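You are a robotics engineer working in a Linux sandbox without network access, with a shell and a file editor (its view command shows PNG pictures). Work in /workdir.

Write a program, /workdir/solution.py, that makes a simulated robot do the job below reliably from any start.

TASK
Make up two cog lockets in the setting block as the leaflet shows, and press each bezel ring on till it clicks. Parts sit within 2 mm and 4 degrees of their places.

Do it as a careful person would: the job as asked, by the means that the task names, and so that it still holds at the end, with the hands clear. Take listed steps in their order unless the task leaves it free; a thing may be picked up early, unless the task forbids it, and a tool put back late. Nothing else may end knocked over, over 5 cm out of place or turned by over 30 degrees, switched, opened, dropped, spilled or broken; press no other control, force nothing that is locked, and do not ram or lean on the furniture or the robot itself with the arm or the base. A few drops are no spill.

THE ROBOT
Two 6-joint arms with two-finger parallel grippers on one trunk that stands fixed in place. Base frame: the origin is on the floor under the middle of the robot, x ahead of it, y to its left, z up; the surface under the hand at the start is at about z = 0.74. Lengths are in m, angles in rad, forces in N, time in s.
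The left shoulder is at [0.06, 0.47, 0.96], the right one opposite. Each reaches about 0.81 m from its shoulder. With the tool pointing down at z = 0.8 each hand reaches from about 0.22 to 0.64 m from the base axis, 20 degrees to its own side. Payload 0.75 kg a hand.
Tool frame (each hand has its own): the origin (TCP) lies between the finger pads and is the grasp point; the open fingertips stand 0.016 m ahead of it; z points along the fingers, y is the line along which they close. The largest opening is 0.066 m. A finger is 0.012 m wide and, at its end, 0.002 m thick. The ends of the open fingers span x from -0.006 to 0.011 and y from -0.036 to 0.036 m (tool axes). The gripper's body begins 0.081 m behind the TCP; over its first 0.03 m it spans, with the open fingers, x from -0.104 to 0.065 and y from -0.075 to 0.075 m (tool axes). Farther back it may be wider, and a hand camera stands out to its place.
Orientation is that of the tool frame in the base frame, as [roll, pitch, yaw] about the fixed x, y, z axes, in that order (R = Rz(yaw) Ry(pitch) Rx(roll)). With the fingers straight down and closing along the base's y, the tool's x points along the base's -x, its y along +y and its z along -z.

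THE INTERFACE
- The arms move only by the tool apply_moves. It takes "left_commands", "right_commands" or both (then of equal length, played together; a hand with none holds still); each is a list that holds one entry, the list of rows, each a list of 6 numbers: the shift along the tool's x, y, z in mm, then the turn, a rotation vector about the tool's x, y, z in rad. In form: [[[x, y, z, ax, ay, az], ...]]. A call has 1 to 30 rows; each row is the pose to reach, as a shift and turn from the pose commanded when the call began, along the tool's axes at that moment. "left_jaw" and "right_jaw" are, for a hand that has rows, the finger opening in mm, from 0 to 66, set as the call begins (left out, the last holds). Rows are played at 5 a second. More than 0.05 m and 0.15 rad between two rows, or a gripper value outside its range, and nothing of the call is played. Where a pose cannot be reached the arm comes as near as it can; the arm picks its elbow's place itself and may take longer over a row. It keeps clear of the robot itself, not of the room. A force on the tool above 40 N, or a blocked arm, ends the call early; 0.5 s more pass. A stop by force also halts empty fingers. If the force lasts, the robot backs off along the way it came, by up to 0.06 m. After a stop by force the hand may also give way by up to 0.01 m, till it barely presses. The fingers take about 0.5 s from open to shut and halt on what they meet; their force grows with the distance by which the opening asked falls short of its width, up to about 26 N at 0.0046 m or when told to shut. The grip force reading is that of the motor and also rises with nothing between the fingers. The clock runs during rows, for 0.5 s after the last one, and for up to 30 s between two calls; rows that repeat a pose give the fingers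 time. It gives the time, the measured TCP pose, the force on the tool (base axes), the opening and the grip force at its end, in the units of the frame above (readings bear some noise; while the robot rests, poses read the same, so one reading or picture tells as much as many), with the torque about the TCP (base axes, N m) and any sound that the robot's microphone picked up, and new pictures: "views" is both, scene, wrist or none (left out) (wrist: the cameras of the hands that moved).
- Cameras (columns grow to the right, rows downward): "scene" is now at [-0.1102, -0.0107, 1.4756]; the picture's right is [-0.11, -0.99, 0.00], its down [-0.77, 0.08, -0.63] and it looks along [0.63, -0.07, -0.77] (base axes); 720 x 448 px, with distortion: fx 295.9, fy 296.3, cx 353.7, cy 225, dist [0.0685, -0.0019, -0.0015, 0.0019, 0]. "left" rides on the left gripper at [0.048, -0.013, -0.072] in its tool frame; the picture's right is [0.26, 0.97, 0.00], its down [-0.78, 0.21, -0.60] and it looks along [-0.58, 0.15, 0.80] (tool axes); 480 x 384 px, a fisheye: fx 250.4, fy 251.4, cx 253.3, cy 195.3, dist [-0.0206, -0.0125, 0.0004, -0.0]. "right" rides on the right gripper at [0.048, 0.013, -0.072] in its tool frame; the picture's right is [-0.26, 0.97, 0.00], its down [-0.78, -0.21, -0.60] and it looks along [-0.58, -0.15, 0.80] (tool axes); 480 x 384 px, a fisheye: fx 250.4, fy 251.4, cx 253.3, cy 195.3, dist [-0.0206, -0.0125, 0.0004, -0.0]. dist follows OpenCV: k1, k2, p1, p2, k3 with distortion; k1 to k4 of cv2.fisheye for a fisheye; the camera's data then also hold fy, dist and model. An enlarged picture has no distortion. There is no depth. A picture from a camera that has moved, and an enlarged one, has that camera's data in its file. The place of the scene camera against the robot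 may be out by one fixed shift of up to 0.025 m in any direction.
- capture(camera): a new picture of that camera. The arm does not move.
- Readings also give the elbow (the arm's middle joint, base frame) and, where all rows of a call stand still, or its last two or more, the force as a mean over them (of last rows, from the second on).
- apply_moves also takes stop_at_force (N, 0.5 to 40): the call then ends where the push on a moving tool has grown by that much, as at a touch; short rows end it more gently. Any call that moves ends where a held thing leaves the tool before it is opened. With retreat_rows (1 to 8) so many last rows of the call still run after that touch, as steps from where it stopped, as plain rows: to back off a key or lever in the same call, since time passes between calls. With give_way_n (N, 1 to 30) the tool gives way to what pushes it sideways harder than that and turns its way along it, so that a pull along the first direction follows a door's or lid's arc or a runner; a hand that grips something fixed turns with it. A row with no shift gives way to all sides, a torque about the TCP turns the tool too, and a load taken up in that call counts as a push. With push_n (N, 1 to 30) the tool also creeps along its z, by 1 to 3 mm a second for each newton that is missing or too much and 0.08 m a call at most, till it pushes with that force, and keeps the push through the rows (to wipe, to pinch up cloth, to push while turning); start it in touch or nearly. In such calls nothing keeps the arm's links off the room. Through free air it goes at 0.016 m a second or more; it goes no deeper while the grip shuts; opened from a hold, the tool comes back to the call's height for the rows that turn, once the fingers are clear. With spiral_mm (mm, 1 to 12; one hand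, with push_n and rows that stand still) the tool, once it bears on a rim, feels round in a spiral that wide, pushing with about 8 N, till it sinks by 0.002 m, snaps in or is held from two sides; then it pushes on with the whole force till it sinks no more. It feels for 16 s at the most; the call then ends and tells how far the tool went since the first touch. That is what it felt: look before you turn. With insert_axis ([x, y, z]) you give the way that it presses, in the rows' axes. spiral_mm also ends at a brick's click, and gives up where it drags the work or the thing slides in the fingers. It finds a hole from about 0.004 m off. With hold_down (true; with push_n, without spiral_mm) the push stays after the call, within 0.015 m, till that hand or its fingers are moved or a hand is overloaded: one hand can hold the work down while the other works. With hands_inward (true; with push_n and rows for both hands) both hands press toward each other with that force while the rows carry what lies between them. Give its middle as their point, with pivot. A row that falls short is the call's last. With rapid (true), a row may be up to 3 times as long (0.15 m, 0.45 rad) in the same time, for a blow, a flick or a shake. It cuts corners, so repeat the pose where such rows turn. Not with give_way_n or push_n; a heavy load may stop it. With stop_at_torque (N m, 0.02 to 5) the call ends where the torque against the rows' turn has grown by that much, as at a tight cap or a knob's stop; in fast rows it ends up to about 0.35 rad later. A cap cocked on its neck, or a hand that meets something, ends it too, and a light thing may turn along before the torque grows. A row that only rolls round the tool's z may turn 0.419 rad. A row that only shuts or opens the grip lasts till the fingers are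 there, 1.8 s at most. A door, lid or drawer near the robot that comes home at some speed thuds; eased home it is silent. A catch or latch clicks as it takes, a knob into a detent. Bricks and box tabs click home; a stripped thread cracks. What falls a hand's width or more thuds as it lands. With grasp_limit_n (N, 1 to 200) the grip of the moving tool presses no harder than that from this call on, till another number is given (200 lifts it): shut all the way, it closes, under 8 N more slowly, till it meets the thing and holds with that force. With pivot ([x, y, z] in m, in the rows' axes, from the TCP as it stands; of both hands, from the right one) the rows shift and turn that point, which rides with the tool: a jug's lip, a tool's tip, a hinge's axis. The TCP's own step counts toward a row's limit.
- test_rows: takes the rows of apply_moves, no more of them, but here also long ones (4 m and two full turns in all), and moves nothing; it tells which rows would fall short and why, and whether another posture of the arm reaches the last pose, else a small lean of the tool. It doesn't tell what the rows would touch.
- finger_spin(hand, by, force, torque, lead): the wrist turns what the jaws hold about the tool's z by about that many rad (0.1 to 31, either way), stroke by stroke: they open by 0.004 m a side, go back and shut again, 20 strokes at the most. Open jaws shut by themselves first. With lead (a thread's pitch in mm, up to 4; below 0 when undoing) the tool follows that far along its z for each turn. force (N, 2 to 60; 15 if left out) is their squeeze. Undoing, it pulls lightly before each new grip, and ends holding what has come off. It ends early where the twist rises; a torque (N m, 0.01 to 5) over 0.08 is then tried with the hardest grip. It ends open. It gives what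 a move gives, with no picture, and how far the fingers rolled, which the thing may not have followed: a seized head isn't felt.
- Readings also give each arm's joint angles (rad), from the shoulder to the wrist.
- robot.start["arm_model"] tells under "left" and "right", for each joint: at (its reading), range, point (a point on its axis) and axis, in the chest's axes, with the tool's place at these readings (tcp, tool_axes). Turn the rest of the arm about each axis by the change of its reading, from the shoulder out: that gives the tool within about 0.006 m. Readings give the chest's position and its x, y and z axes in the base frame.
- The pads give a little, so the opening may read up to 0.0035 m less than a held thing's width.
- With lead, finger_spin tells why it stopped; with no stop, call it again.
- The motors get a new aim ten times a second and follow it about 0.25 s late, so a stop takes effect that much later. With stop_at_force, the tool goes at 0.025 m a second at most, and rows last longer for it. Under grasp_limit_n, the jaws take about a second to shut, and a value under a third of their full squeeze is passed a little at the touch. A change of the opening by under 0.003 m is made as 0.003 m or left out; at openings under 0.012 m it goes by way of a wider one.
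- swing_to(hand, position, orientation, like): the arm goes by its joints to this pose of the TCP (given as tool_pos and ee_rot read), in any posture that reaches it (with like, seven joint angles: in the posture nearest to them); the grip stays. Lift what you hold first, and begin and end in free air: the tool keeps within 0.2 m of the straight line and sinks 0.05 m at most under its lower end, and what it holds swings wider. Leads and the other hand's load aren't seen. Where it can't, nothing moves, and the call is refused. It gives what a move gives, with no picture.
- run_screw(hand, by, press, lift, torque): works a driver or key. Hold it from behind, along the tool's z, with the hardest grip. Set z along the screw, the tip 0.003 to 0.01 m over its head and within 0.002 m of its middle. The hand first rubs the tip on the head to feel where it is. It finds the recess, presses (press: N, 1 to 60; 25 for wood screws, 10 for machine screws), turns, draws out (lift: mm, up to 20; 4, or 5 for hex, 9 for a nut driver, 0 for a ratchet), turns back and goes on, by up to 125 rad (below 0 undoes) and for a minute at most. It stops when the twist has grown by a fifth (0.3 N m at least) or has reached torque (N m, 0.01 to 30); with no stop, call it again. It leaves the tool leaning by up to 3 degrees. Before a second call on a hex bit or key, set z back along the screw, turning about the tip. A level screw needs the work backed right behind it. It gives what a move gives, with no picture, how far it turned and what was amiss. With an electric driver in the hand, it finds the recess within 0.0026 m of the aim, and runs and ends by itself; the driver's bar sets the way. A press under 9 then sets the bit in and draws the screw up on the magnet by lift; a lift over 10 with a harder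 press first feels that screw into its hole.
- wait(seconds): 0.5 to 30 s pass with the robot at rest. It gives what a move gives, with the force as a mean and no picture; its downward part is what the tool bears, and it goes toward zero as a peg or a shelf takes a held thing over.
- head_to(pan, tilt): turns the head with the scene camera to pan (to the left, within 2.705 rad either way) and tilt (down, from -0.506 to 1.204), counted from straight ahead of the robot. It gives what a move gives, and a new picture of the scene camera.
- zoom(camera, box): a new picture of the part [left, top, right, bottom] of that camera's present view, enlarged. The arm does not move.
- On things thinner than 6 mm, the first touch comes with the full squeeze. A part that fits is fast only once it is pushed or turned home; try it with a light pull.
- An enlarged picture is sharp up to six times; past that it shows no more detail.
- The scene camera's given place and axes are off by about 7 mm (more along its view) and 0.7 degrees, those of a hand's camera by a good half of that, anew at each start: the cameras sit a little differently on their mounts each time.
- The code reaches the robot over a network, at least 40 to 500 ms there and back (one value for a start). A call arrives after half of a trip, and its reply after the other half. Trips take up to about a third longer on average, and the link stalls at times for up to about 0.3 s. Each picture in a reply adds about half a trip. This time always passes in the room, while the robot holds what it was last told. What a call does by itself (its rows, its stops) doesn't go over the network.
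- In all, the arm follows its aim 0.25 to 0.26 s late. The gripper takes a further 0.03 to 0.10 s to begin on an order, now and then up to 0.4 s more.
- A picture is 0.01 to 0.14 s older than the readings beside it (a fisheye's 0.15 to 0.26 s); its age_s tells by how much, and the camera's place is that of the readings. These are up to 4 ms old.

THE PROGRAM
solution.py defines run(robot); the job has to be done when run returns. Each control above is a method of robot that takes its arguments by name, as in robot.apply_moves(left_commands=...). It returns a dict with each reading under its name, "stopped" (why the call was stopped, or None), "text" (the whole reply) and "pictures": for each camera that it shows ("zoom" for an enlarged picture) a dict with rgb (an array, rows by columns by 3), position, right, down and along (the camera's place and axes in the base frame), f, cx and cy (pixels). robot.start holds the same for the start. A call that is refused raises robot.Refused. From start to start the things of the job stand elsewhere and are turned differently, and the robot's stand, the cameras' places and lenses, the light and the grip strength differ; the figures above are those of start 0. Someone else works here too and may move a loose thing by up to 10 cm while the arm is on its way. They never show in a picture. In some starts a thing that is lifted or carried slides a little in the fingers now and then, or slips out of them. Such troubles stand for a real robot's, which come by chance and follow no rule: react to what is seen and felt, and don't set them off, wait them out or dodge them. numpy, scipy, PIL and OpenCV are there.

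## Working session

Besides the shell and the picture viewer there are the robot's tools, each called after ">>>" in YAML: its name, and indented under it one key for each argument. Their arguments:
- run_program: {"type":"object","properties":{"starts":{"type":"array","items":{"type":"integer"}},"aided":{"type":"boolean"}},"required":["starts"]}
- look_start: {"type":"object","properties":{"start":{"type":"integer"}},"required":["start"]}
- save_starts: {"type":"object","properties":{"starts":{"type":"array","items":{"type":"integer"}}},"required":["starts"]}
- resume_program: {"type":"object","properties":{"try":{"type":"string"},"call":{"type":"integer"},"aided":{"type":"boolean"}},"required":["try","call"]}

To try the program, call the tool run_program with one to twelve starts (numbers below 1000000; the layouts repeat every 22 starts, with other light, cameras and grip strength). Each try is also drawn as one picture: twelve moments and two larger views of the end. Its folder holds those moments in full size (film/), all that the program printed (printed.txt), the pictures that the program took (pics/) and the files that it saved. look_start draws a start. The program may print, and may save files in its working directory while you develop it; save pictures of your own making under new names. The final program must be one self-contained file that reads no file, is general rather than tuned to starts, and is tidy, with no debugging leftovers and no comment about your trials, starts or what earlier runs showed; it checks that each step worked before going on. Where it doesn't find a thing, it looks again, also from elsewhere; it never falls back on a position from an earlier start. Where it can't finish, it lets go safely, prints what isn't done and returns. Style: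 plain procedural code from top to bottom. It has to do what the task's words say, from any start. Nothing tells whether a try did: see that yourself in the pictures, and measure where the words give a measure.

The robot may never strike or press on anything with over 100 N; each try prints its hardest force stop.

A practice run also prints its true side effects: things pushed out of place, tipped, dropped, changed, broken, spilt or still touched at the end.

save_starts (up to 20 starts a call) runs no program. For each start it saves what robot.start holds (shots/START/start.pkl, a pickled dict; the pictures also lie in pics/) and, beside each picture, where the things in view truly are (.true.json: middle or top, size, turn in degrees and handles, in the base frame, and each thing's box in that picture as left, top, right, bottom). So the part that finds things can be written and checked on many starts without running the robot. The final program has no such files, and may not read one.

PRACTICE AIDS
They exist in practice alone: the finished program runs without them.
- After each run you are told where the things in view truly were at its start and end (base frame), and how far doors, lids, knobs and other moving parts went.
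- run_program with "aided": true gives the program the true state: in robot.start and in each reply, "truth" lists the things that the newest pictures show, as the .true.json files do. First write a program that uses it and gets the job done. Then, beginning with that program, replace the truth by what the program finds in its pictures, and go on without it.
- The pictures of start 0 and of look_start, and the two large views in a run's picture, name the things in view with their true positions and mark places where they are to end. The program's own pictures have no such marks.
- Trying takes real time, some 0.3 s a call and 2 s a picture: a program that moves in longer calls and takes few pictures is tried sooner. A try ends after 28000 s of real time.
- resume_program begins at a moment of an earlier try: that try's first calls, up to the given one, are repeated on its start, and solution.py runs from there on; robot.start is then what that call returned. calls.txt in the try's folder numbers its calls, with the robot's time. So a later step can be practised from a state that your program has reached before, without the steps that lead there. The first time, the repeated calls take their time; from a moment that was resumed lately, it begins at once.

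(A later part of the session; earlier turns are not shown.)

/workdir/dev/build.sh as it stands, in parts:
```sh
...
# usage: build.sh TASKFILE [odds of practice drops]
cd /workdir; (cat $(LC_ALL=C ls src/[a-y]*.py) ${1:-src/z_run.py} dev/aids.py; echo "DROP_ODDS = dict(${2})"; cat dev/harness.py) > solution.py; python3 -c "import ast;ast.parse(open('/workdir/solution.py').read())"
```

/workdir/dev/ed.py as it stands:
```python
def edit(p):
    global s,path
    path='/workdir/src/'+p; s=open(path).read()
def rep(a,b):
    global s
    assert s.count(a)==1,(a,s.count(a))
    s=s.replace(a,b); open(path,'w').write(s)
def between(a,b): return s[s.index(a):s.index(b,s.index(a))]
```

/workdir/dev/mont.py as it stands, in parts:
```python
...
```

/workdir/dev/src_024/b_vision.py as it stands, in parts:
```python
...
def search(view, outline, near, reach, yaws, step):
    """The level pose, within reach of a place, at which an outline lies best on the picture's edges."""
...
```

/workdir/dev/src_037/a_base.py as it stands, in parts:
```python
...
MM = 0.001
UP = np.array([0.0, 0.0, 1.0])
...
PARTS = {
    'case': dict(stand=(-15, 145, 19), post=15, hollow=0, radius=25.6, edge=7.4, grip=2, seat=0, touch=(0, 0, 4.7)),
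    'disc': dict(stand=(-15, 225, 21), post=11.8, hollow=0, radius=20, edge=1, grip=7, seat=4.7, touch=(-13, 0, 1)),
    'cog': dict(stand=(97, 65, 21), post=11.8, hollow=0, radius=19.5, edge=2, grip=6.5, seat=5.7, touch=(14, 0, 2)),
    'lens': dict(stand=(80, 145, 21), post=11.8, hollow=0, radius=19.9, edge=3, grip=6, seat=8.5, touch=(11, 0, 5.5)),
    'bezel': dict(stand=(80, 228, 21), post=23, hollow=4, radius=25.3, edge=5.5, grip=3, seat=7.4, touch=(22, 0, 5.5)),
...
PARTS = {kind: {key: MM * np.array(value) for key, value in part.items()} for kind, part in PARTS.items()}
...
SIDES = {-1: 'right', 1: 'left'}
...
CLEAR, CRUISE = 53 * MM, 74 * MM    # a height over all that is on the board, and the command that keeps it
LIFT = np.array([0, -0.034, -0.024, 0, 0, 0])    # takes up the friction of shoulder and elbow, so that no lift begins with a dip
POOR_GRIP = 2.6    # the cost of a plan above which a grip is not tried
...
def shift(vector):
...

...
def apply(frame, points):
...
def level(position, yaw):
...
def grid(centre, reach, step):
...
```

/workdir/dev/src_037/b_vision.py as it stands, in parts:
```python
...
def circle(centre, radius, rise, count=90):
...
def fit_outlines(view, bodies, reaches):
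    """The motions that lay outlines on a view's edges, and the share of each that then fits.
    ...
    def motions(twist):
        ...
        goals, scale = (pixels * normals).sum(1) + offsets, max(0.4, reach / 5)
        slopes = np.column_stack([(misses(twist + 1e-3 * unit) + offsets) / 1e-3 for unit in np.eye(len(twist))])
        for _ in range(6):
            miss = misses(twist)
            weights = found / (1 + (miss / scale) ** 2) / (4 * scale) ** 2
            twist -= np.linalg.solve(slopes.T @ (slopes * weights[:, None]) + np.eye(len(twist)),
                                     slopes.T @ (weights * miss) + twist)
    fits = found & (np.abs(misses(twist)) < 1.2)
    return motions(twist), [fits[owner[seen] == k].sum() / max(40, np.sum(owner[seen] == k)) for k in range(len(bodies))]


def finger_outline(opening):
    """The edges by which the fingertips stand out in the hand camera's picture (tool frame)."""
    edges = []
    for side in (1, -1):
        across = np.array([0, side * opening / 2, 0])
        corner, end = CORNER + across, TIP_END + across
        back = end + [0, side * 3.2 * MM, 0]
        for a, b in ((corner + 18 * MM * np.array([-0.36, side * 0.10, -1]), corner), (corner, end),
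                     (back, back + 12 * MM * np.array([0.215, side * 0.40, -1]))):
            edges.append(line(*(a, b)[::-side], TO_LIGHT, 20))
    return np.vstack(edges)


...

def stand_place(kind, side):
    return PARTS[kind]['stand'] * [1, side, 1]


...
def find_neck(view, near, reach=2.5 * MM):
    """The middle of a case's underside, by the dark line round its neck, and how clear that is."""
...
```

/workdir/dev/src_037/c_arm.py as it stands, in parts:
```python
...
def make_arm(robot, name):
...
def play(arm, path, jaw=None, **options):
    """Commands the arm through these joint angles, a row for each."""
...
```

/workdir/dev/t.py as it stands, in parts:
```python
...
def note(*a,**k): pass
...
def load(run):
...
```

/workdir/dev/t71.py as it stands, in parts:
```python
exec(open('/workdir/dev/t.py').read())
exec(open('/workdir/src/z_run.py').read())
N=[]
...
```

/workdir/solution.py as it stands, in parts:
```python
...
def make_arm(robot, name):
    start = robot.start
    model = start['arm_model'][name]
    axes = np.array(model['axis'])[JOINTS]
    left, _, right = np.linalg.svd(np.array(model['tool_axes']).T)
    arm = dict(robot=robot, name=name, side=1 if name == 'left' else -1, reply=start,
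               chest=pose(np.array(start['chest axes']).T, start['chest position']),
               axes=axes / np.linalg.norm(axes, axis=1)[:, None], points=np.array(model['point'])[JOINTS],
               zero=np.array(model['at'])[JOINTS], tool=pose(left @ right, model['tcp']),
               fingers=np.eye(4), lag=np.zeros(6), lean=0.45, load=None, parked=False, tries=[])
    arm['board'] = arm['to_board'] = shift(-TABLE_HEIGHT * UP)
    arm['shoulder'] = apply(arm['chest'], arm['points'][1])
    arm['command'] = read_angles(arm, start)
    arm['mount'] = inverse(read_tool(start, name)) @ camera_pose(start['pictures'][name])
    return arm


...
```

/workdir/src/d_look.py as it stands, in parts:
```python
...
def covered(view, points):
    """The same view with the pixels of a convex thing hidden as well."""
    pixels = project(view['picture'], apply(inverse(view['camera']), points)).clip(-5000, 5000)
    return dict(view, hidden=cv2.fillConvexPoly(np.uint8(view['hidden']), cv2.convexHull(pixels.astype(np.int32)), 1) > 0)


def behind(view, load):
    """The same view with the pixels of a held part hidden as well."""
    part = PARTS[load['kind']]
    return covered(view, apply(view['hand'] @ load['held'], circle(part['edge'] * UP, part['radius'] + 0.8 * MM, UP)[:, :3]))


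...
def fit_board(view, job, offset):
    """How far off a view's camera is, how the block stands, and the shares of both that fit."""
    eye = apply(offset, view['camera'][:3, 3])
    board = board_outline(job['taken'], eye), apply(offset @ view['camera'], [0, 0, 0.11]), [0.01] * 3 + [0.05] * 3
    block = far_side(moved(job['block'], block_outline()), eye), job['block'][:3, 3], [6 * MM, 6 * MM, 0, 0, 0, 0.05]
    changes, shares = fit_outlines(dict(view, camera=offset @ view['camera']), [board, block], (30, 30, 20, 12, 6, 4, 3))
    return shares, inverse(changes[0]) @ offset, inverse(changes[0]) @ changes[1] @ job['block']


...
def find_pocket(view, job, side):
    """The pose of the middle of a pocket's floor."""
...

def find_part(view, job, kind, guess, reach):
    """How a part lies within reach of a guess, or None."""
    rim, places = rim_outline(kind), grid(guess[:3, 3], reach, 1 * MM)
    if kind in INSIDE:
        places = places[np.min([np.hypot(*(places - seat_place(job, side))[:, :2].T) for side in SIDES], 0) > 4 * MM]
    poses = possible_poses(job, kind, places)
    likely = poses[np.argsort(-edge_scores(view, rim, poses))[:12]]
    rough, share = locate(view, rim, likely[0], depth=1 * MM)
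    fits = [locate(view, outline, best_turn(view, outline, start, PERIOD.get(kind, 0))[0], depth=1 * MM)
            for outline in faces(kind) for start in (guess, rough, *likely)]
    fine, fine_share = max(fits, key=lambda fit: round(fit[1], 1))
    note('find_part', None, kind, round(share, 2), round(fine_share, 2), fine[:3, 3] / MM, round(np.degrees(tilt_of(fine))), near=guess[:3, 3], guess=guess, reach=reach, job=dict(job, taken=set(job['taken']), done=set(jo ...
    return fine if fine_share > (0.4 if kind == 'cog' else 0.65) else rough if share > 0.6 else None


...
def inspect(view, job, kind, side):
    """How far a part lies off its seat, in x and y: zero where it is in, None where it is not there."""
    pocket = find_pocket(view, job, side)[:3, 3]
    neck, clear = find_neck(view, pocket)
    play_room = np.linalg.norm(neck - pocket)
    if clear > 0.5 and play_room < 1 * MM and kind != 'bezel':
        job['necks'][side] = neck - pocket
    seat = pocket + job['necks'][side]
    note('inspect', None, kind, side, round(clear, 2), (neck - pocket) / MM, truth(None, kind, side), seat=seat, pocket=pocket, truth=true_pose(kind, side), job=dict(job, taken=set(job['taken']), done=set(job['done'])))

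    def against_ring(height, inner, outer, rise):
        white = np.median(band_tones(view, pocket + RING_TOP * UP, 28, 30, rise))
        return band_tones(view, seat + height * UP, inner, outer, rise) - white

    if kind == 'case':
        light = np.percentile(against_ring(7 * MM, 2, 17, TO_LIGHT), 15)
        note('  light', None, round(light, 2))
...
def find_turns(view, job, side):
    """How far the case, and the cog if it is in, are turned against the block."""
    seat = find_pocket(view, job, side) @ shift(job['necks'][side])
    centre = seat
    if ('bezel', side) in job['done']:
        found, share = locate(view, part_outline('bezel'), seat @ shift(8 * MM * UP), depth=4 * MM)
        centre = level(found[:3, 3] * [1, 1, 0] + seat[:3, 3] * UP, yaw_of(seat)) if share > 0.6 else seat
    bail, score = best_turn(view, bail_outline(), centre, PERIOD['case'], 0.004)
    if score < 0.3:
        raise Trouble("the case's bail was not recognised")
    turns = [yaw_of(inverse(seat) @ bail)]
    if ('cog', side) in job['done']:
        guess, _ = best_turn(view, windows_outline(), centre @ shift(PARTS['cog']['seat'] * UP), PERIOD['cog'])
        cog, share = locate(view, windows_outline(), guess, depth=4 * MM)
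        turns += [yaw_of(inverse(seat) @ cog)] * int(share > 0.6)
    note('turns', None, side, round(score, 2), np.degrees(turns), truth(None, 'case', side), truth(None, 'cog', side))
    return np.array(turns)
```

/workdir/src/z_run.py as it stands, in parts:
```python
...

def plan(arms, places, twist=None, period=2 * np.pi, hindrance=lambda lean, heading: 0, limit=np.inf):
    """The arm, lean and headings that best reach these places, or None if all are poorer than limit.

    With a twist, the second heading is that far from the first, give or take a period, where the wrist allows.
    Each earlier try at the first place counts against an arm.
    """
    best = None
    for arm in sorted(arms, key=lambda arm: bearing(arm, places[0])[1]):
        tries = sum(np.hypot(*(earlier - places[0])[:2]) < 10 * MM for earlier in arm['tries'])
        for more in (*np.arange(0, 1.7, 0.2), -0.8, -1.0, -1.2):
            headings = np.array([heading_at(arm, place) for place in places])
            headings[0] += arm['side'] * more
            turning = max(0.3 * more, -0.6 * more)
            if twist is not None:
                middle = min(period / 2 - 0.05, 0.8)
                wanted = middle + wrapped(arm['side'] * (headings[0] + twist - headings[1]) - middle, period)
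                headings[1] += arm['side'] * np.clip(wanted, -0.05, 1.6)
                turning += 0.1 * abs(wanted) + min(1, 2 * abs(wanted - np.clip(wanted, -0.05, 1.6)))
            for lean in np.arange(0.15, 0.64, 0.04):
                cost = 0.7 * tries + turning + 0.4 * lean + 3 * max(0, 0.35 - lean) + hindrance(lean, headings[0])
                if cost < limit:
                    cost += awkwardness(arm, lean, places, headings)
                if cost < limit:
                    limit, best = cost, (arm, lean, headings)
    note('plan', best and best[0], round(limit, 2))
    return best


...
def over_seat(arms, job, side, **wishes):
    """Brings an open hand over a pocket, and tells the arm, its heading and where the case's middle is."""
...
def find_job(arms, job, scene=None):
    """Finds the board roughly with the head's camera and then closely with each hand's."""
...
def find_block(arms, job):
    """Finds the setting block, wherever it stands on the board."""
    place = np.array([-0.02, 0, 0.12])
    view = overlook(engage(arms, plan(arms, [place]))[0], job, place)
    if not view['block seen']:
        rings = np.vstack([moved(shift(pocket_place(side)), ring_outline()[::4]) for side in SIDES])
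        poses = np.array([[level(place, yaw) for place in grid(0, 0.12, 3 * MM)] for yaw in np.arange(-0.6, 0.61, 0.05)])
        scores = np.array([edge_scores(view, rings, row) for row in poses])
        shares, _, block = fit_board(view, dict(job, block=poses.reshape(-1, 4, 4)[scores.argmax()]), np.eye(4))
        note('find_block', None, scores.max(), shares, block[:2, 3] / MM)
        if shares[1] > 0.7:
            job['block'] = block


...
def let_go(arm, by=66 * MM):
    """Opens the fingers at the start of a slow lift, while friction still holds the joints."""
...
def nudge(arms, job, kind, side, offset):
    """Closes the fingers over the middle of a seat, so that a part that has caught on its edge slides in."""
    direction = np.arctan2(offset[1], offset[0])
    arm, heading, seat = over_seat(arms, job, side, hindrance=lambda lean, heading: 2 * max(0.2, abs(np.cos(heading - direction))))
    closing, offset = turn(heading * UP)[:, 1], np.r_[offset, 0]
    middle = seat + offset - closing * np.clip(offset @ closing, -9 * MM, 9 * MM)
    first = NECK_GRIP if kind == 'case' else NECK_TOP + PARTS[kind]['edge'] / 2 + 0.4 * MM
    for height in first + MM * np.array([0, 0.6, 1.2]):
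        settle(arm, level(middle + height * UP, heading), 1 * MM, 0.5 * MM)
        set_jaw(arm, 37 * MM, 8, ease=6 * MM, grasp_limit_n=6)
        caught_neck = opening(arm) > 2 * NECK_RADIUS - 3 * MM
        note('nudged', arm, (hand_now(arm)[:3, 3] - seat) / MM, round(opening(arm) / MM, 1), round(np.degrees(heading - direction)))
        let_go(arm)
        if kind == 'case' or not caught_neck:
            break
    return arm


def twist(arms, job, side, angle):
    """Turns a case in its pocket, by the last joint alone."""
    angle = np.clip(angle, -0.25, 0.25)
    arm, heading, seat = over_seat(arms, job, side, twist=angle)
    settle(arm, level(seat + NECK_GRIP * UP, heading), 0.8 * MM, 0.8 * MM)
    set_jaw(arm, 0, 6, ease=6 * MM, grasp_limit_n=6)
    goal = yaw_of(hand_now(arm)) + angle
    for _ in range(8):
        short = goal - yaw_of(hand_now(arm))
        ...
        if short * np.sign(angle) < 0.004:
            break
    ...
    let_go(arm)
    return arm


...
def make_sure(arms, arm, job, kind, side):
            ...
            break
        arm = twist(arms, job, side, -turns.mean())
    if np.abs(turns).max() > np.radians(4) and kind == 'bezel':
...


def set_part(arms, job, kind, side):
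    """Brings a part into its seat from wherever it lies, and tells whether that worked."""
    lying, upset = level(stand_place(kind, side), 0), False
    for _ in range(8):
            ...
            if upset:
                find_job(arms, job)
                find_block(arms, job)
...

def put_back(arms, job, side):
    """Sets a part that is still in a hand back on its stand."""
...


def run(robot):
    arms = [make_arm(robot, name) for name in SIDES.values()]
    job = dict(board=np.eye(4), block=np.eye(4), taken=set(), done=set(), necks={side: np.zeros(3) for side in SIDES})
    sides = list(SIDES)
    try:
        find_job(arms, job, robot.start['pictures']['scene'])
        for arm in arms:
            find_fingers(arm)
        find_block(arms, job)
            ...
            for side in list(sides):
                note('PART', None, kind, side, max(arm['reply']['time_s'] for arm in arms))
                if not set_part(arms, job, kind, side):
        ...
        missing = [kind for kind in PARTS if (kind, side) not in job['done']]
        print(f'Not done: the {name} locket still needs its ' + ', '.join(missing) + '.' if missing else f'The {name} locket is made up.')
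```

View /tmp/m.png

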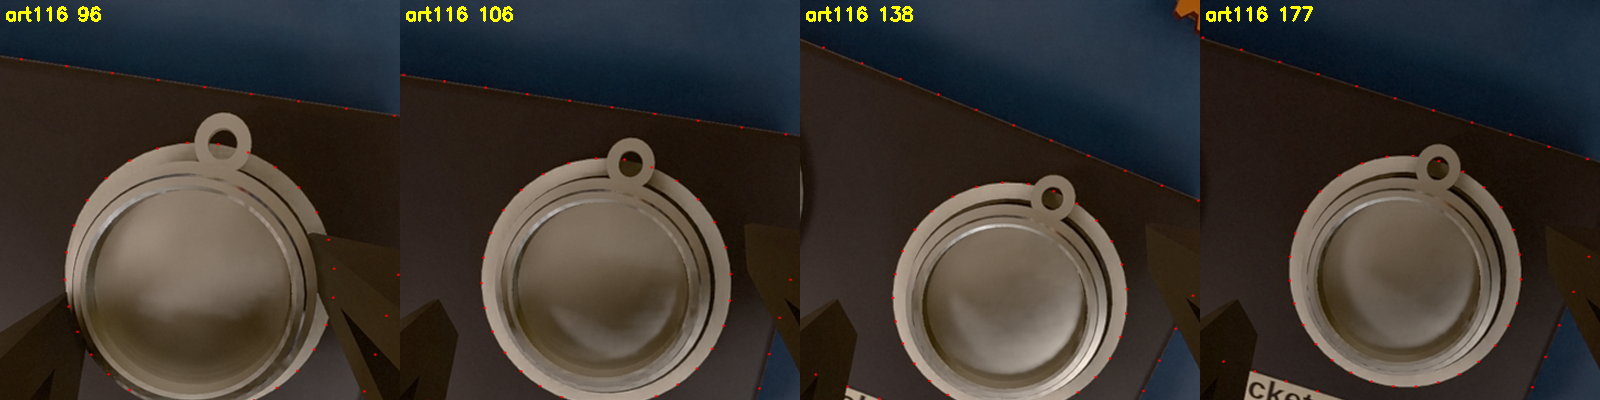

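```bash
cd /workdir && cat > /tmp/e.py <<'EOF'
exec(open('/workdir/dev/ed.py').read())
edit('d_look.py')
rep('''def find_part(view''','''def find_case(view, job, side):
    """A pocket's pose, how clearly a neck shows in it and how far off its middle; keeps track of the case's play."""
    pocket = find_pocket(view, job, side)
    neck, clear = find_neck(view, pocket[:3, 3])
    play_room = np.linalg.norm(neck - pocket[:3, 3])
    if clear > 0.5 and play_room < 1 * MM:
        job['necks'][side] = neck - pocket[:3, 3]
    return pocket, clear, play_room


def find_part(view''')
rep('''    pocket = find_pocket(view, job, side)[:3, 3]
    neck, clear = find_neck(view, pocket)
    play_room = np.linalg.norm(neck - pocket)
    if clear > 0.5 and play_room < 1 * MM and kind != 'bezel':
        job['necks'][side] = neck - pocket
    seat = pocket + job['necks'][side]
    note('inspect', None, kind, side, round(clear, 2), (neck - pocket) / MM,''','''    frame, clear, play_room = find_case(view, job, side)
    pocket = frame[:3, 3]
    seat = pocket + job['necks'][side]
    note('inspect', None, kind, side, round(clear, 2), job['necks'][side] / MM,''')
rep("seat = find_pocket(view, job, side) @ shift(job['necks'][side])","seat = find_case(view, job, side)[0] @ shift(job['necks'][side])")
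EOF
python3 /tmp/e.py
cat > dev/resume.sh <<'EOF'
#!/bin/sh
# usage: resume.sh KIND SIDE [odds]: a build that takes all parts before this one as done and this one as lost
cd /workdir
python3 - "$1" "$2" <<'PY'
import sys
s=open('/workdir/src/z_run.py').read()
s=s.replace("    sides = list(SIDES)\n","""    sides = list(SIDES)
    order = [(k, s) for k in PARTS for s in SIDES]
    job['done'] |= set(order[:order.index((%r, %s))]); job['taken'] |= job['done'] | {(%r, %s)}
    for arm in arms: let_go(arm, 8 * MM)
"""%(sys.argv[1],sys.argv[2],sys.argv[1],sys.argv[2]))
s=s.replace("find_job(arms, job, robot.start['pictures']['scene'])","find_job(arms, job)")
s=s.replace("                note('PART'","                if (kind, side) in job['done']: continue\n                note('PART'")
s=s.replace("lying, upset = level(stand_place(kind, side), 0), False","lying, upset = None if (kind, side) in job['taken'] else level(stand_place(kind, side), 0), False")
s=s.replace("    arms = [make_arm(robot, name) for name in SIDES.values()]","""    robot.start.setdefault('pictures', {})
    for name in SIDES.values(): robot.start['pictures'][name] = robot.capture(camera=name)['pictures'][name]
    arms = [make_arm(robot, name) for name in SIDES.values()]""")
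open('/tmp/z_resume.py','w').write(s)
PY
sh dev/build.sh /tmp/z_resume.py "$3"
EOF
sh dev/resume.sh bezel 1; python3 - <<'EOF'
exec(open('/workdir/dev/t.py').read())
L=load('037_start120')
for i in range(1114,1126):
    if L[i][0]=='call': print(i,L[i][4],L[i][1],L[i][3].get('stopped'),list(L[i][3].keys())[:40] if i==1119 else '')
EOF
grep -n "left the tool" runs/037_start120/calls.txt | cut -c1-200
```

```text
1114 381 apply_moves None 
1115 382 zoom None 
1119 383 apply_moves stopped in row 5 (left hand): the held thing left the tool; the commanded pose is now the measured one ['stopped', 'text', 'time_s', 'left_tool_pos', 'left_ee_rot', 'left_contact_force', 'left_moment', 'left_grip_width', 'left_gripper_force', 'left_joint angles', 'left_elbow', 'right_tool_pos', 'right_ee_rot', 'right_contact_force', 'right_moment', 'right_grip_width', 'right_gripper_force', 'right_joint angles', 'right_elbow', "left joints allow a turn about the tool's z of", 'chest position', 'chest axes', 'head pan, tilt', 'stopped in row 5 (left hand)', 'truth', 'pictures']
1121 384 apply_moves None 
1122 385 apply_moves None 
1123 386 apply_moves None 
1124 387 head_to None 
1125 388 apply_moves None 
```

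```bash
cd /workdir && python3 - <<'EOF'
exec(open('/workdir/dev/t.py').read())
L=load('037_start120')
import json
m=json.loads(json.dumps(L[0][1]['arm_model'],default=lambda a:np.asarray(a).tolist()))
s=open('solution.py').read()
s=s.replace("    robot.start.setdefault('pictures', {})\n","    robot.start.setdefault('pictures', {}); robot.start.setdefault('arm_model', %r); robot.start.setdefault('truth', [])\n"%m)
open('solution.py','w').write(s)
EOF
sed -n 380,386p runs/037_start120/calls.txt | cut -c1-160
```

```text
380 766.0 s zoom
381 767.9 s apply_moves
382 768.1 s zoom
383 771.3 s apply_moves
384 773.3 s apply_moves
385 774.1 s apply_moves
386 777.8 s apply_moves
```

>>> resume_program:
  try: "037_start120"
  call: 383
  aided: true

```text
start 120: the program ran to its end; ended at 1134 s after 174 calls; force stops 0; side effects: none; picture: runs/039_start120/film.png
truly, at the start (base frame, m): locket case middle [0.471, 0.045, 0.765], turned -90.0 degrees; finished brass disc middle [0.467, 0.125, 0.761], turned -90.0 degrees; copper cog middle [0.579, -0.035, 0.762], turned -90.0 degrees; domed lens middle [0.562, 0.045, 0.765], turned -90.0 degrees; locket case middle [0.471, -0.245, 0.765], turned -90.0 degrees; finished brass disc middle [0.467, -0.325, 0.761], turned -90.0 degrees; copper cog middle [0.579, -0.165, 0.762], turned -90.0 degrees; domed lens middle [0.562, -0.245, 0.765], turned -90.0 degrees; bezel ring middle [0.562, 0.128, 0.764], turned -90.0 degrees; bezel ring middle [0.562, -0.328, 0.764], turned -90.0 degrees; setting block middle [0.482, -0.1, 0.762], turned -90.0 degrees; blue job board middle [0.517, -0.1, 0.752], turned -90.0 degrees; locket leaflet middle [0.761, -0.144, 0.873], turned -94.0 degrees
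truly, at the end (base frame, m): locket case middle [0.486, -0.055, 0.777], turned -89.0 degrees; finished brass disc middle [0.482, -0.056, 0.776], turned -99.0 degrees; copper cog middle [0.481, -0.056, 0.778], turned -90.0 degrees; domed lens middle [0.482, -0.056, 0.783], turned -101.0 degrees; locket case middle [0.486, -0.145, 0.777], turned -90.0 degrees; finished brass disc middle [0.482, -0.145, 0.776], turned -71.0 degrees; copper cog middle [0.481, -0.146, 0.778], turned -90.0 degrees; domed lens middle [0.481, -0.145, 0.783], turned -76.0 degrees; bezel ring middle [0.482, -0.055, 0.781], turned -52.0 degrees; bezel ring middle [0.482, -0.145, 0.781], turned -69.0 degrees; wax tin middle [0.462, -0.71, 0.748], turned -90.0 degrees; pendant box middle [0.372, -0.71, 0.749], turned -86.0 degrees; setting block middle [0.482, -0.1, 0.762], turned -90.0 degrees; blue job board middle [0.517, -0.1, 0.752], turned -90.0 degrees; locket leaflet middle [0.761, -0.144, 0.873], turned -94.0 degrees; teal mailer left inner wall middle [0.282, -0.736, 0.741], turned to -0.0 degrees (shut 90.0, open 0.0)
truly, parts that move: teal mailer left inner wall turns from 90 (shut) to 0 (open) degrees: -0 at the start, -0 to -0 on the way, -0 at the end; teal mailer left wall top turns from 90 (shut) to 0 (open) degrees: -0 at the start, -0 to -0 on the way, -0 at the end; teal mailer left lid wing turns from 90 (shut) to 0 (open) degrees: 0 at the start, 0 to 0 on the way, 0 at the end
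The left bezel: the bezel did not slide as it should.
The right locket is made up.
The left locket is made up.
```

```bash
cd /workdir && grep -v "locate\|settle\| look " runs/039_start120/notes.txt | cut -c1-190
```

```text
17 fingers r 1.0 [-4.77  1.54  3.87]
21 fingers l 1.0 [ 3.93  1.46 -2.89]
22 plan r 0.14
23 choose r 0.35 [0.55]
28 PART  bezel 1 805.3
29 plan r 0.14
30 choose r 0.35 [0.59 0.59]
46 inspect  bezel 1 0.68 [ 0.6  0.1 -0. ] ('bezel', [89.0, 174.0, -11.7], 6, 25)
47   tones  -0.35 0.34
48 plan r 0.2
49 choose r 0.47 [0.6]
55 survey r bezel 1 ('bezel', [89.0, 174.0, -11.7], 6, 25)
56 plan l 0.26
57 choose l 0.63 [-0.56]
62 survey l bezel 1 ('bezel', [89.0, 174.0, -11.7], 6, 25)
63 plan l 0.14
64 choose l 0.35 [-0.53]
68 survey l bezel 1 ('bezel', [89.0, 174.0, -11.7], 6, 25)
69 leads  [  0.46  90.   219.    19.78] [  0.43 156.     0.     6.61] [  0.43 156.    15.     6.61] [ 89.   219.    19.25]
70 plan r 0.14
71 choose r 0.35 [0.59]
99 find_part  bezel 0.45 0.53 [ 0.17 44.59 31.73] 0
100 plan l 0.17
101 choose l 0.43 [-0.44]
133 find_part  bezel 0.78 0.97 [ 87.48 219.35  19.15] 25
134 plan  2.6
135 plan l 0.03
136 plan l 1.91
137 choose l 0.47 [-1.27 -0.55]
153   slide l [ -0.87 -23.6    0.  ] 14.0 [1.3, -1.3, 4.6]
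155   slide l [  1.8  -13.06   0.  ] 7.8 [-13.7, 8.5, 3.0]
157   slide l [ 0.17 -5.72  0.  ] 8.0 [-14.0, 8.7, 3.4]
159   slide l [-0.71 -2.69  0.  ] 8.9 [-14.8, 9.6, 3.7]
161   slide l [ 0.76 -0.46  0.  ] 7.7 [-10.6, 6.9, 3.0]
163 SLID  [ 87.48 219.35  19.15] [ 87.48 195.35  18.07] [ 84.   218.    20.25] ('bezel', [84.0, 173.0, -10.7], 12, 26)
164 plan l 0.9
165 choose l 0.51 [-0.48]
191 find_part  bezel 0.18 0.17 [ 86.61 194.4   18.07] 20
192 TROUBLE  the bezel did not slide as it should
204 plan r 0.14
205 choose r 0.35 [0.55]
210 plan r 0.14
211 choose r 0.35 [0.59 0.59]
225 inspect  bezel 1 0.64 [0.6 0.1 0. ] ('bezel', [84.0, 173.0, -10.7], 12, 26)
226   tones  -0.36 0.35
227 plan r 0.2
228 choose r 0.47 [0.6]
234 survey r bezel 1 ('bezel', [84.0, 173.0, -10.7], 12, 26)
235 plan l 0.27
236 choose l 0.63 [-0.56]
241 survey l bezel 1 ('bezel', [84.0, 173.0, -10.7], 12, 26)
242 plan l 0.14
243 choose l 0.35 [-0.53]
247 survey l bezel 1 ('bezel', [84.0, 173.0, -10.7], 12, 26)
248 leads  [  0.45  84.   219.    20.33] [  0.43  36.   147.     9.  ] [  0.42 156.    -3.     6.61] [ 84.   218.    20.25]
249 plan r 0.14
250 choose r 0.35 [0.59]
276 find_part  bezel 0.43 0.53 [ 0.13 44.73 31.48] 0
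277 plan l 0.14
278 choose l 0.35 [-0.44]
306 find_part  bezel 0.88 0.95 [ 83.19 218.44  19.7 ] 26
307 plan l 0.04
308 choose l 0.63 [-1.25 -0.73]
336 find_part  bezel 0.97 0.98 [ 83.09 219.07  19.42] 26
337 grip l [ 83.22 218.91  15.48] 8.5 ('bezel', [84.0, 173.0, -10.7], 12, 26)
359   check l [-0.77 -1.42  0.07] 0.99
364 lifted l [-2.47 -0.12  6.16] 2.6 1.0 49.6 ('bezel', [83.0, 175.0, -9.7], 5, 30)
379   held l [-0.02  0.01  0.07] 0.83
381 over l [-2.7  -3.22  8.47] 31.1
389   held l [-0.03  0.02  0.15] 0.88
391 over l [-0.33 -0.59  1.02] 32.3
403   held l [ 0.01 -0.01 -0.06] 0.88
405 over l [0.16 0.15 0.56] 32.2
410 inspect  bezel 1 0.17 [0.6 0.1 0. ] ('bezel', [1.0, 0.0, 9.3], 38, 0)
411   tones  -0.29 0.3
413 plan r 0.14
414 choose r 0.35 [0.59 0.59]
435 push r 10 [-1.02 -0.9   4.1 ] [ 0.38  0.71 15.32]
437 push r 15 [-1.14 -0.93 10.29] [ 0.87  0.74 14.85]
439 push r 20 [ 0.34  1.46 15.89] [ 1.05  0.79 14.55]
441 push r 24 [-1.36  0.55 19.26] [ 0.9   0.88 14.34]
443 pressed r snap [4.71, 4.62, 23.28] ('bezel', [1.0, 0.0, 7.3], 38, 0)
452 turns  1 0.69 [1.05 0.7 ] ('case', [-0.4, -0.1, 0.3], 1, 0) ('cog', [-1.0, -1.0, 6.0], 0, 0)
453 SEATED  ('bezel', [0.0, 0.0, 7.3], 38, 0)
```

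```bash
cd /workdir && rm -rf dev/src_039 && cp -r src dev/src_039 && cat > dev/final.py <<'EOF'
import ast,glob,re,sys,builtins
src=''.join(open(f).read() for f in sorted(glob.glob('/workdir/src/[a-z]*.py')))
lines=[l for l in src.split('\n') if not re.match(r'\s*(note|mishap)\(',l)]
text='\n'.join(lines).rstrip()+'\n'
tree=ast.parse(text)
open(sys.argv[1] if len(sys.argv)>1 else '/tmp/final.py','w').write(text)
assert not re.search(r'\b(note|mishap|truth|true_pose)\(',text)
top={n.name for n in tree.body if isinstance(n,(ast.FunctionDef,ast.ClassDef))}
for n in tree.body:
    if isinstance(n,ast.Assign): top|={x.id for t in n.targets for x in ast.walk(t) if isinstance(x,ast.Name)}
    if isinstance(n,(ast.Import,ast.ImportFrom)): top|={a.asname or a.name for a in n.names}
used={x.id for x in ast.walk(tree) if isinstance(x,ast.Name) and isinstance(x.ctx,ast.Load)}
print('unused top:',top-used)
for f in tree.body:
    if not isinstance(f,ast.FunctionDef): continue
    st={x.id for x in ast.walk(f) if isinstance(x,ast.Name) and isinstance(x.ctx,ast.Store)}|{a.arg for a in ast.walk(f) if isinstance(a,ast.arg)}|{g.name for g in ast.walk(f) if isinstance(g,(ast.FunctionDef,ast.ExceptHandler)) and g is not f and g.name}
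    ld={x.id for x in ast.walk(f) if isinstance(x,ast.Name) and isinstance(x.ctx,ast.Load)}
    if st-ld-{'_'}: print('unused in',f.name,st-ld-{'_'})
    if ld-st-top-set(dir(builtins)): print('UNDEFINED in',f.name,ld-st-top-set(dir(builtins)))
    if st&top: print('shadows in',f.name,st&top)
for i,l in enumerate(text.split('\n'),1):
    if len(l)>120: print('long',i,len(l),l.strip()[:70])
print(len(lines),'lines')
EOF
python3 dev/final.py; python3 - <<'EOF'
import glob,pickle
for k in range(12):
    for n in (110+k,88+k,66+k,44+k,22+k):
        g=glob.glob(f'/workdir/runs/037_start{n}')+glob.glob(f'/workdir/runs/035_start{n}')
        if g:
            L=pickle.load(open(g[0]+'/log.pkl','rb'))
            print(k,[(t['centre'],t['yaw']) for t in L[0][1]['truth'] if 'board' in t['name']]); break
EOF
```

```text
unused top: {'run'}
shadows in motion {'twist'}
shadows in line {'rise'}
shadows in circle {'rise'}
shadows in rectangle {'rise'}
shadows in fit_outlines {'twist'}
shadows in finger_outline {'opening'}
shadows in finger_mask {'opening'}
shadows in hole {'rise'}
shadows in band_tones {'rise'}
shadows in inspect {'rise'}
unused in plan {'heading'}
shadows in plan {'twist'}
shadows in plan_grip {'twist'}
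unused in nudge {'lean'}
unused in put_back {'job'}
long 60 129 LIFT = np.array([0, -0.034, -0.024, 0, 0, 0])    # takes up the fricti
long 255 121 return motions(twist), [fits[owner[seen] == k].sum() / max(40, np.sum(
long 707 122 return dict(view, hidden=cv2.fillConvexPoly(np.uint8(view['hidden']), 
long 713 125 return covered(view, apply(view['hand'] @ load['held'], circle(part['e
long 729 121 changes, shares = fit_outlines(dict(view, camera=offset @ view['camera
long 1024 121 poses = np.array([[level(place, yaw) for place in grid(0, 0.12, 3 * MM
long 1203 131 arm, heading, seat = over_seat(arms, job, side, hindrance=lambda lean,
long 1352 138 print(f'Not done: the {name} locket still needs its ' + ', '.join(miss
1353 lines
0 [([0.517, -0.1, 0.752], -90.0)]
1 [([0.517, -0.1, 0.752], -90.0)]
2 [([0.517, -0.1, 0.752], -90.0)]
3 [([0.517, -0.1, 0.752], -90.0)]
4 [([0.517, -0.1, 0.752], -90.0)]
5 [([0.517, -0.1, 0.752], -90.0)]
6 [([0.517, -0.05, 0.752], -90.0)]
7 [([0.517, -0.1, 0.752], -90.0)]
8 [([0.517, -0.05, 0.752], -90.0)]
9 [([0.517, -0.1, 0.752], -90.0)]
10 [([0.517, -0.1, 0.752], -90.0)]
11 [([0.517, -0.05, 0.752], -90.0)]
```

```bash
cd /workdir && cat > /tmp/e.py <<'EOF'
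exec(open('/workdir/dev/ed.py').read())
import re
edit('a_base.py')
rep("""LIFT = np.array([0, -0.034, -0.024, 0, 0, 0])    # takes up the friction of shoulder and elbow, so that no lift begins with a dip""",
    """LIFT = np.array([0, -0.034, -0.024, 0, 0, 0])    # takes up the joints' friction, so that no lift begins with a dip""")
edit('b_vision.py')
rep("""    return motions(twist), [fits[owner[seen] == k].sum() / max(40, np.sum(owner[seen] == k)) for k in range(len(bodies))]""",
    """    members = [owner[seen] == k for k in range(len(bodies))]
    return motions(twist), [fits[member].sum() / max(40, member.sum()) for member in members]""")
a=between('def finger_outline(','def stand_place(')
rep(a,re.sub(r'\bopening\b','width',a))
edit('d_look.py')
rep("""    return dict(view, hidden=cv2.fillConvexPoly(np.uint8(view['hidden']), cv2.convexHull(pixels.astype(np.int32)), 1) > 0)""",
    """    hull = cv2.convexHull(pixels.astype(np.int32))
    return dict(view, hidden=cv2.fillConvexPoly(np.uint8(view['hidden']), hull, 1) > 0)""")
rep("""    return covered(view, apply(view['hand'] @ load['held'], circle(part['edge'] * UP, part['radius'] + 0.8 * MM, UP)[:, :3]))""",
    """    rim = circle(part['edge'] * UP, part['radius'] + 0.8 * MM, UP)[:, :3]
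    return covered(view, apply(view['hand'] @ load['held'], rim))""")
rep("""    changes, shares = fit_outlines(dict(view, camera=offset @ view['camera']), [board, block], (30, 30, 20, 12, 6, 4, 3))""",
    """    view = dict(view, camera=offset @ view['camera'])
    changes, shares = fit_outlines(view, [board, block], (30, 30, 20, 12, 6, 4, 3))""")
for f in ('c_arm.py','z_run.py'):
    edit(f); open(path,'w').write(re.sub(r'\brise\(','lift(',s))
edit('z_run.py')
rep("def twist(arms, job, side, angle):","def turn_case(arms, job, side, angle):")
rep("arm = twist(arms, job, side,","arm = turn_case(arms, job, side,")
rep("""        poses = np.array([[level(place, yaw) for place in grid(0, 0.12, 3 * MM)] for yaw in np.arange(-0.6, 0.61, 0.05)])""",
    """        places = grid(0, 0.12, 3 * MM)
        poses = np.array([[level(place, yaw) for place in places] for yaw in np.arange(-0.6, 0.61, 0.05)])""")
rep("""    direction = np.arctan2(offset[1], offset[0])
    arm, heading, seat = over_seat(arms, job, side, hindrance=lambda lean, heading: 2 * max(0.2, abs(np.cos(heading - direction))))
""","""    direction = np.arctan2(offset[1], offset[0])
    arm, heading, seat = over_seat(arms, job, side,
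                                   hindrance=lambda _, heading: 2 * max(0.2, abs(np.cos(heading - direction))))
""")
rep("hindrance=lambda lean, heading: 0,","hindrance=lambda *_: 0,")
rep("def put_back(arms, job, side):","def put_back(arms, side):")
rep("put_back(arms, job, side)","put_back(arms, side)")
rep("""        print(f'Not done: the {name} locket still needs its ' + ', '.join(missing) + '.' if missing else f'The {name} locket is made up.')""",
"""        if missing:
            print(f"Not done: the {name} locket still needs its {', '.join(missing)}.")
        else:
            print(f'The {name} locket is made up.')""")
EOF
python3 /tmp/e.py; python3 dev/final.py; grep -n "lift(" /tmp/final.py; grep -n '#' /tmp/final.py | cut -c1-150
```

```text
unused top: {'run'}
1362 lines
644:def lift(arm, height=CLEAR):
912:    lift(arm, 80 * MM)
969:        lift(other)
994:    lift(arm, 80 * MM)
1123:    lift(arm)
1171:    lift(arm)
1255:    lift(arm, seat[2] + 25 * MM)
1325:                lift(arm)
15:# The tops of the job board and the setting block: near edge, far edge, half length and height.
18:POCKET = MM * np.array([0, 45, 31])    # the middle of the left pocket's floor
19:POCKET_RADIUS, RING_RADIUS, RING_TOP = 26 * MM, 30.6 * MM, 4 * MM    # the white ring round a pocket
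21:# The parts, in the leaflet's order. stand: where the left one's lowest edge lies at first; post: the
22:# radius of what it stands on; hollow: how far that reaches up into it; radius and edge: the size of
23:# its rim; grip: how far the fingers reach under it; seat: how high it ends over the pocket's floor;
24:# touch: where to press on it to slide it, along the way and up.
33:PERIOD = {'case': 2 * np.pi, 'cog': np.pi / 3}    # the turn after which these look the same again
35:NECK_BORE, NECK_RADIUS, NECK_TOP = 20.5 * MM, 22.8 * MM, 11.5 * MM    # the case's neck
36:NECK_GRIP = 9.4 * MM    # the height at which the fingers take a case that is in its pocket
41:# The lowest corner of a leaning finger, and the other end of its tip (tool frame, y left out).
44:# Points all over a finger, with y counted from its inner face, and on the gripper's body.
49:# What rises outward across an edge, as weights of the logarithms of red, green and blue.
57:STIFFNESS = np.array([200, 200, 210, 30, 95, 10])    # of the joints, in N m for each rad
59:CLEAR, CRUISE = 53 * MM, 74 * MM    # a height over all that is on the board, and the command that keeps it
60:LIFT = np.array([0, -0.034, -0.024, 0, 0, 0])    # takes up the joints' friction, so that no lift begins with a dip
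61:POOR_GRIP = 2.6    # the cost of a plan above which a grip is not tried
62:DESCENT = MM * np.array([8, 5, 3, 2, 1.5, 1, 0.5, 0])    # the last rows of a descent, as heights
69:# ---------------------------------------------------------------- poses
123:# ---------------------------------------------------------------- pictures
166:# An outline is an array with a row for each edge point: its place, its direction (anticlockwise
167:# from above) and what rises outward across it.
419:# ---------------------------------------------------------------- what stands on the board
513:# ---------------------------------------------------------------- arms
514:# A hand's frame lies midway between the lowest corners of its leaning fingers; it is level, with
515:# x the way the fingers lean and y the line along which they close.
691:# ---------------------------------------------------------------- looking
874:# ---------------------------------------------------------------- choosing and placing a hand
1000:# ---------------------------------------------------------------- finding things
1072:# ---------------------------------------------------------------- handling parts
1260:# ---------------------------------------------------------------- the job
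```

```bash
cd /workdir && python3 dev/final.py /workdir/solution.py && cp solution.py dev/final_040.py && python3 -c "import runpy; print(runpy.run_path('solution.py')['run'])" && grep -n -i "truth\|note(\|mishap\|pickle\|open(\|start [0-9]" solution.py; sed -n '1260,1362p' solution.py
```

```text
unused top: {'run'}
1362 lines
<function run at 0x7f6863878a40>
# ---------------------------------------------------------------- the job

def make_sure(arms, arm, job, kind, side):
    """Sees to it that a part at its seat is right in and square with the block; false if it is not there."""
    if kind != 'bezel' or (kind, side) not in job['done']:
        job['done'].discard((kind, side))
        offset = inspect(close_up(arm), job, kind, side)
        for _ in range(5):
            if offset is not None and offset.any():
                arm = nudge(arms, job, kind, side, offset)
                offset = inspect(close_up(arm), job, kind, side)
        if offset is None or offset.any():
            return False
        if kind == 'bezel':
            arm, clicked = press(arms, job, side)
            if not clicked:
                return False
        job['done'].add((kind, side))
    for _ in range(12):
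        turns = find_turns(close_up(arm), job, side)
        if np.abs(turns).max() < np.radians(2.2) or abs(turns.mean()) < np.radians(0.8):
            break
        arm = turn_case(arms, job, side, -turns.mean())
    if np.abs(turns).max() > np.radians(4) and kind == 'bezel':
        print(f'Not right: the {SIDES[side]} locket is turned by {np.degrees(np.abs(turns).max()):.0f} degrees.')
    return True


def set_part(arms, job, kind, side):
    """Brings a part into its seat from wherever it lies, and tells whether that worked."""
    lying, upset = level(stand_place(kind, side), 0), False
    for _ in range(8):
        try:
            if upset:
                find_job(arms, job)
                find_block(arms, job)
            carriers = [arm for arm in arms if arm['load']]
            if not carriers and (kind, side) in job['taken']:
                if make_sure(arms, over_seat(arms, job, side)[0], job, kind, side):
                    return True
            upset = False
            if carriers:
                arm, = carriers
            else:
                arm = fetch(arms, job, kind, side, seek(arms, job, kind, side) if lying is None else lying)
            put(arm, job, side)
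            if make_sure(arms, arm, job, kind, side):
                return True
        except Trouble as trouble:
            print(f'The {SIDES[side]} {kind}: {trouble}.')
            upset = True
            for arm in arms:
                if not arm['parked'] and not (arm['load'] and holds(arm, kind)):
                    let_go(arm, 8 * MM)
        lying = None
    return False


def put_back(arms, side):
    """Sets a part that is still in a hand back on its stand."""
    for arm in arms:
        if arm['load']:
            kind, held = arm['load']['kind'], arm['load']['held']
            place = stand_place(kind, side) + 2 * MM * UP
            try:
                lift(arm)
                hand = hand_for(place, held[:3, 3], heading_at(arm, place))
                travel(arm, shift((CRUISE - hand[2, 3]) * UP) @ hand)
                settle(arm, shift(15 * MM * UP) @ hand, 2 * MM, 2 * MM, give=30 * MM)
                settle(arm, hand, 1.5 * MM, 1.5 * MM)
            except Trouble as trouble:
                print(f'The {kind} could not be put back: {trouble}.')
            let_go(arm)


def run(robot):
    arms = [make_arm(robot, name) for name in SIDES.values()]
    job = dict(board=np.eye(4), block=np.eye(4), taken=set(), done=set(), necks={side: np.zeros(3) for side in SIDES})
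    sides = list(SIDES)
    try:
        find_job(arms, job, robot.start['pictures']['scene'])
        for arm in arms:
            find_fingers(arm)
        find_block(arms, job)
        for kind in PARTS:
            for side in list(sides):
                if not set_part(arms, job, kind, side):
                    put_back(arms, side)
                    sides.remove(side)
    except Trouble as trouble:
        print(f'Stopped: {trouble}.')
    for arm in arms:
        try:
            park(arm)
        except Trouble as trouble:
            print(f"The {arm['name']} hand may not be clear: {trouble}.")
    for side, name in SIDES.items():
        missing = [kind for kind in PARTS if (kind, side) not in job['done']]
        if missing:
            print(f"Not done: the {name} locket still needs its {', '.join(missing)}.")
        else:
            print(f'The {name} locket is made up.')
```

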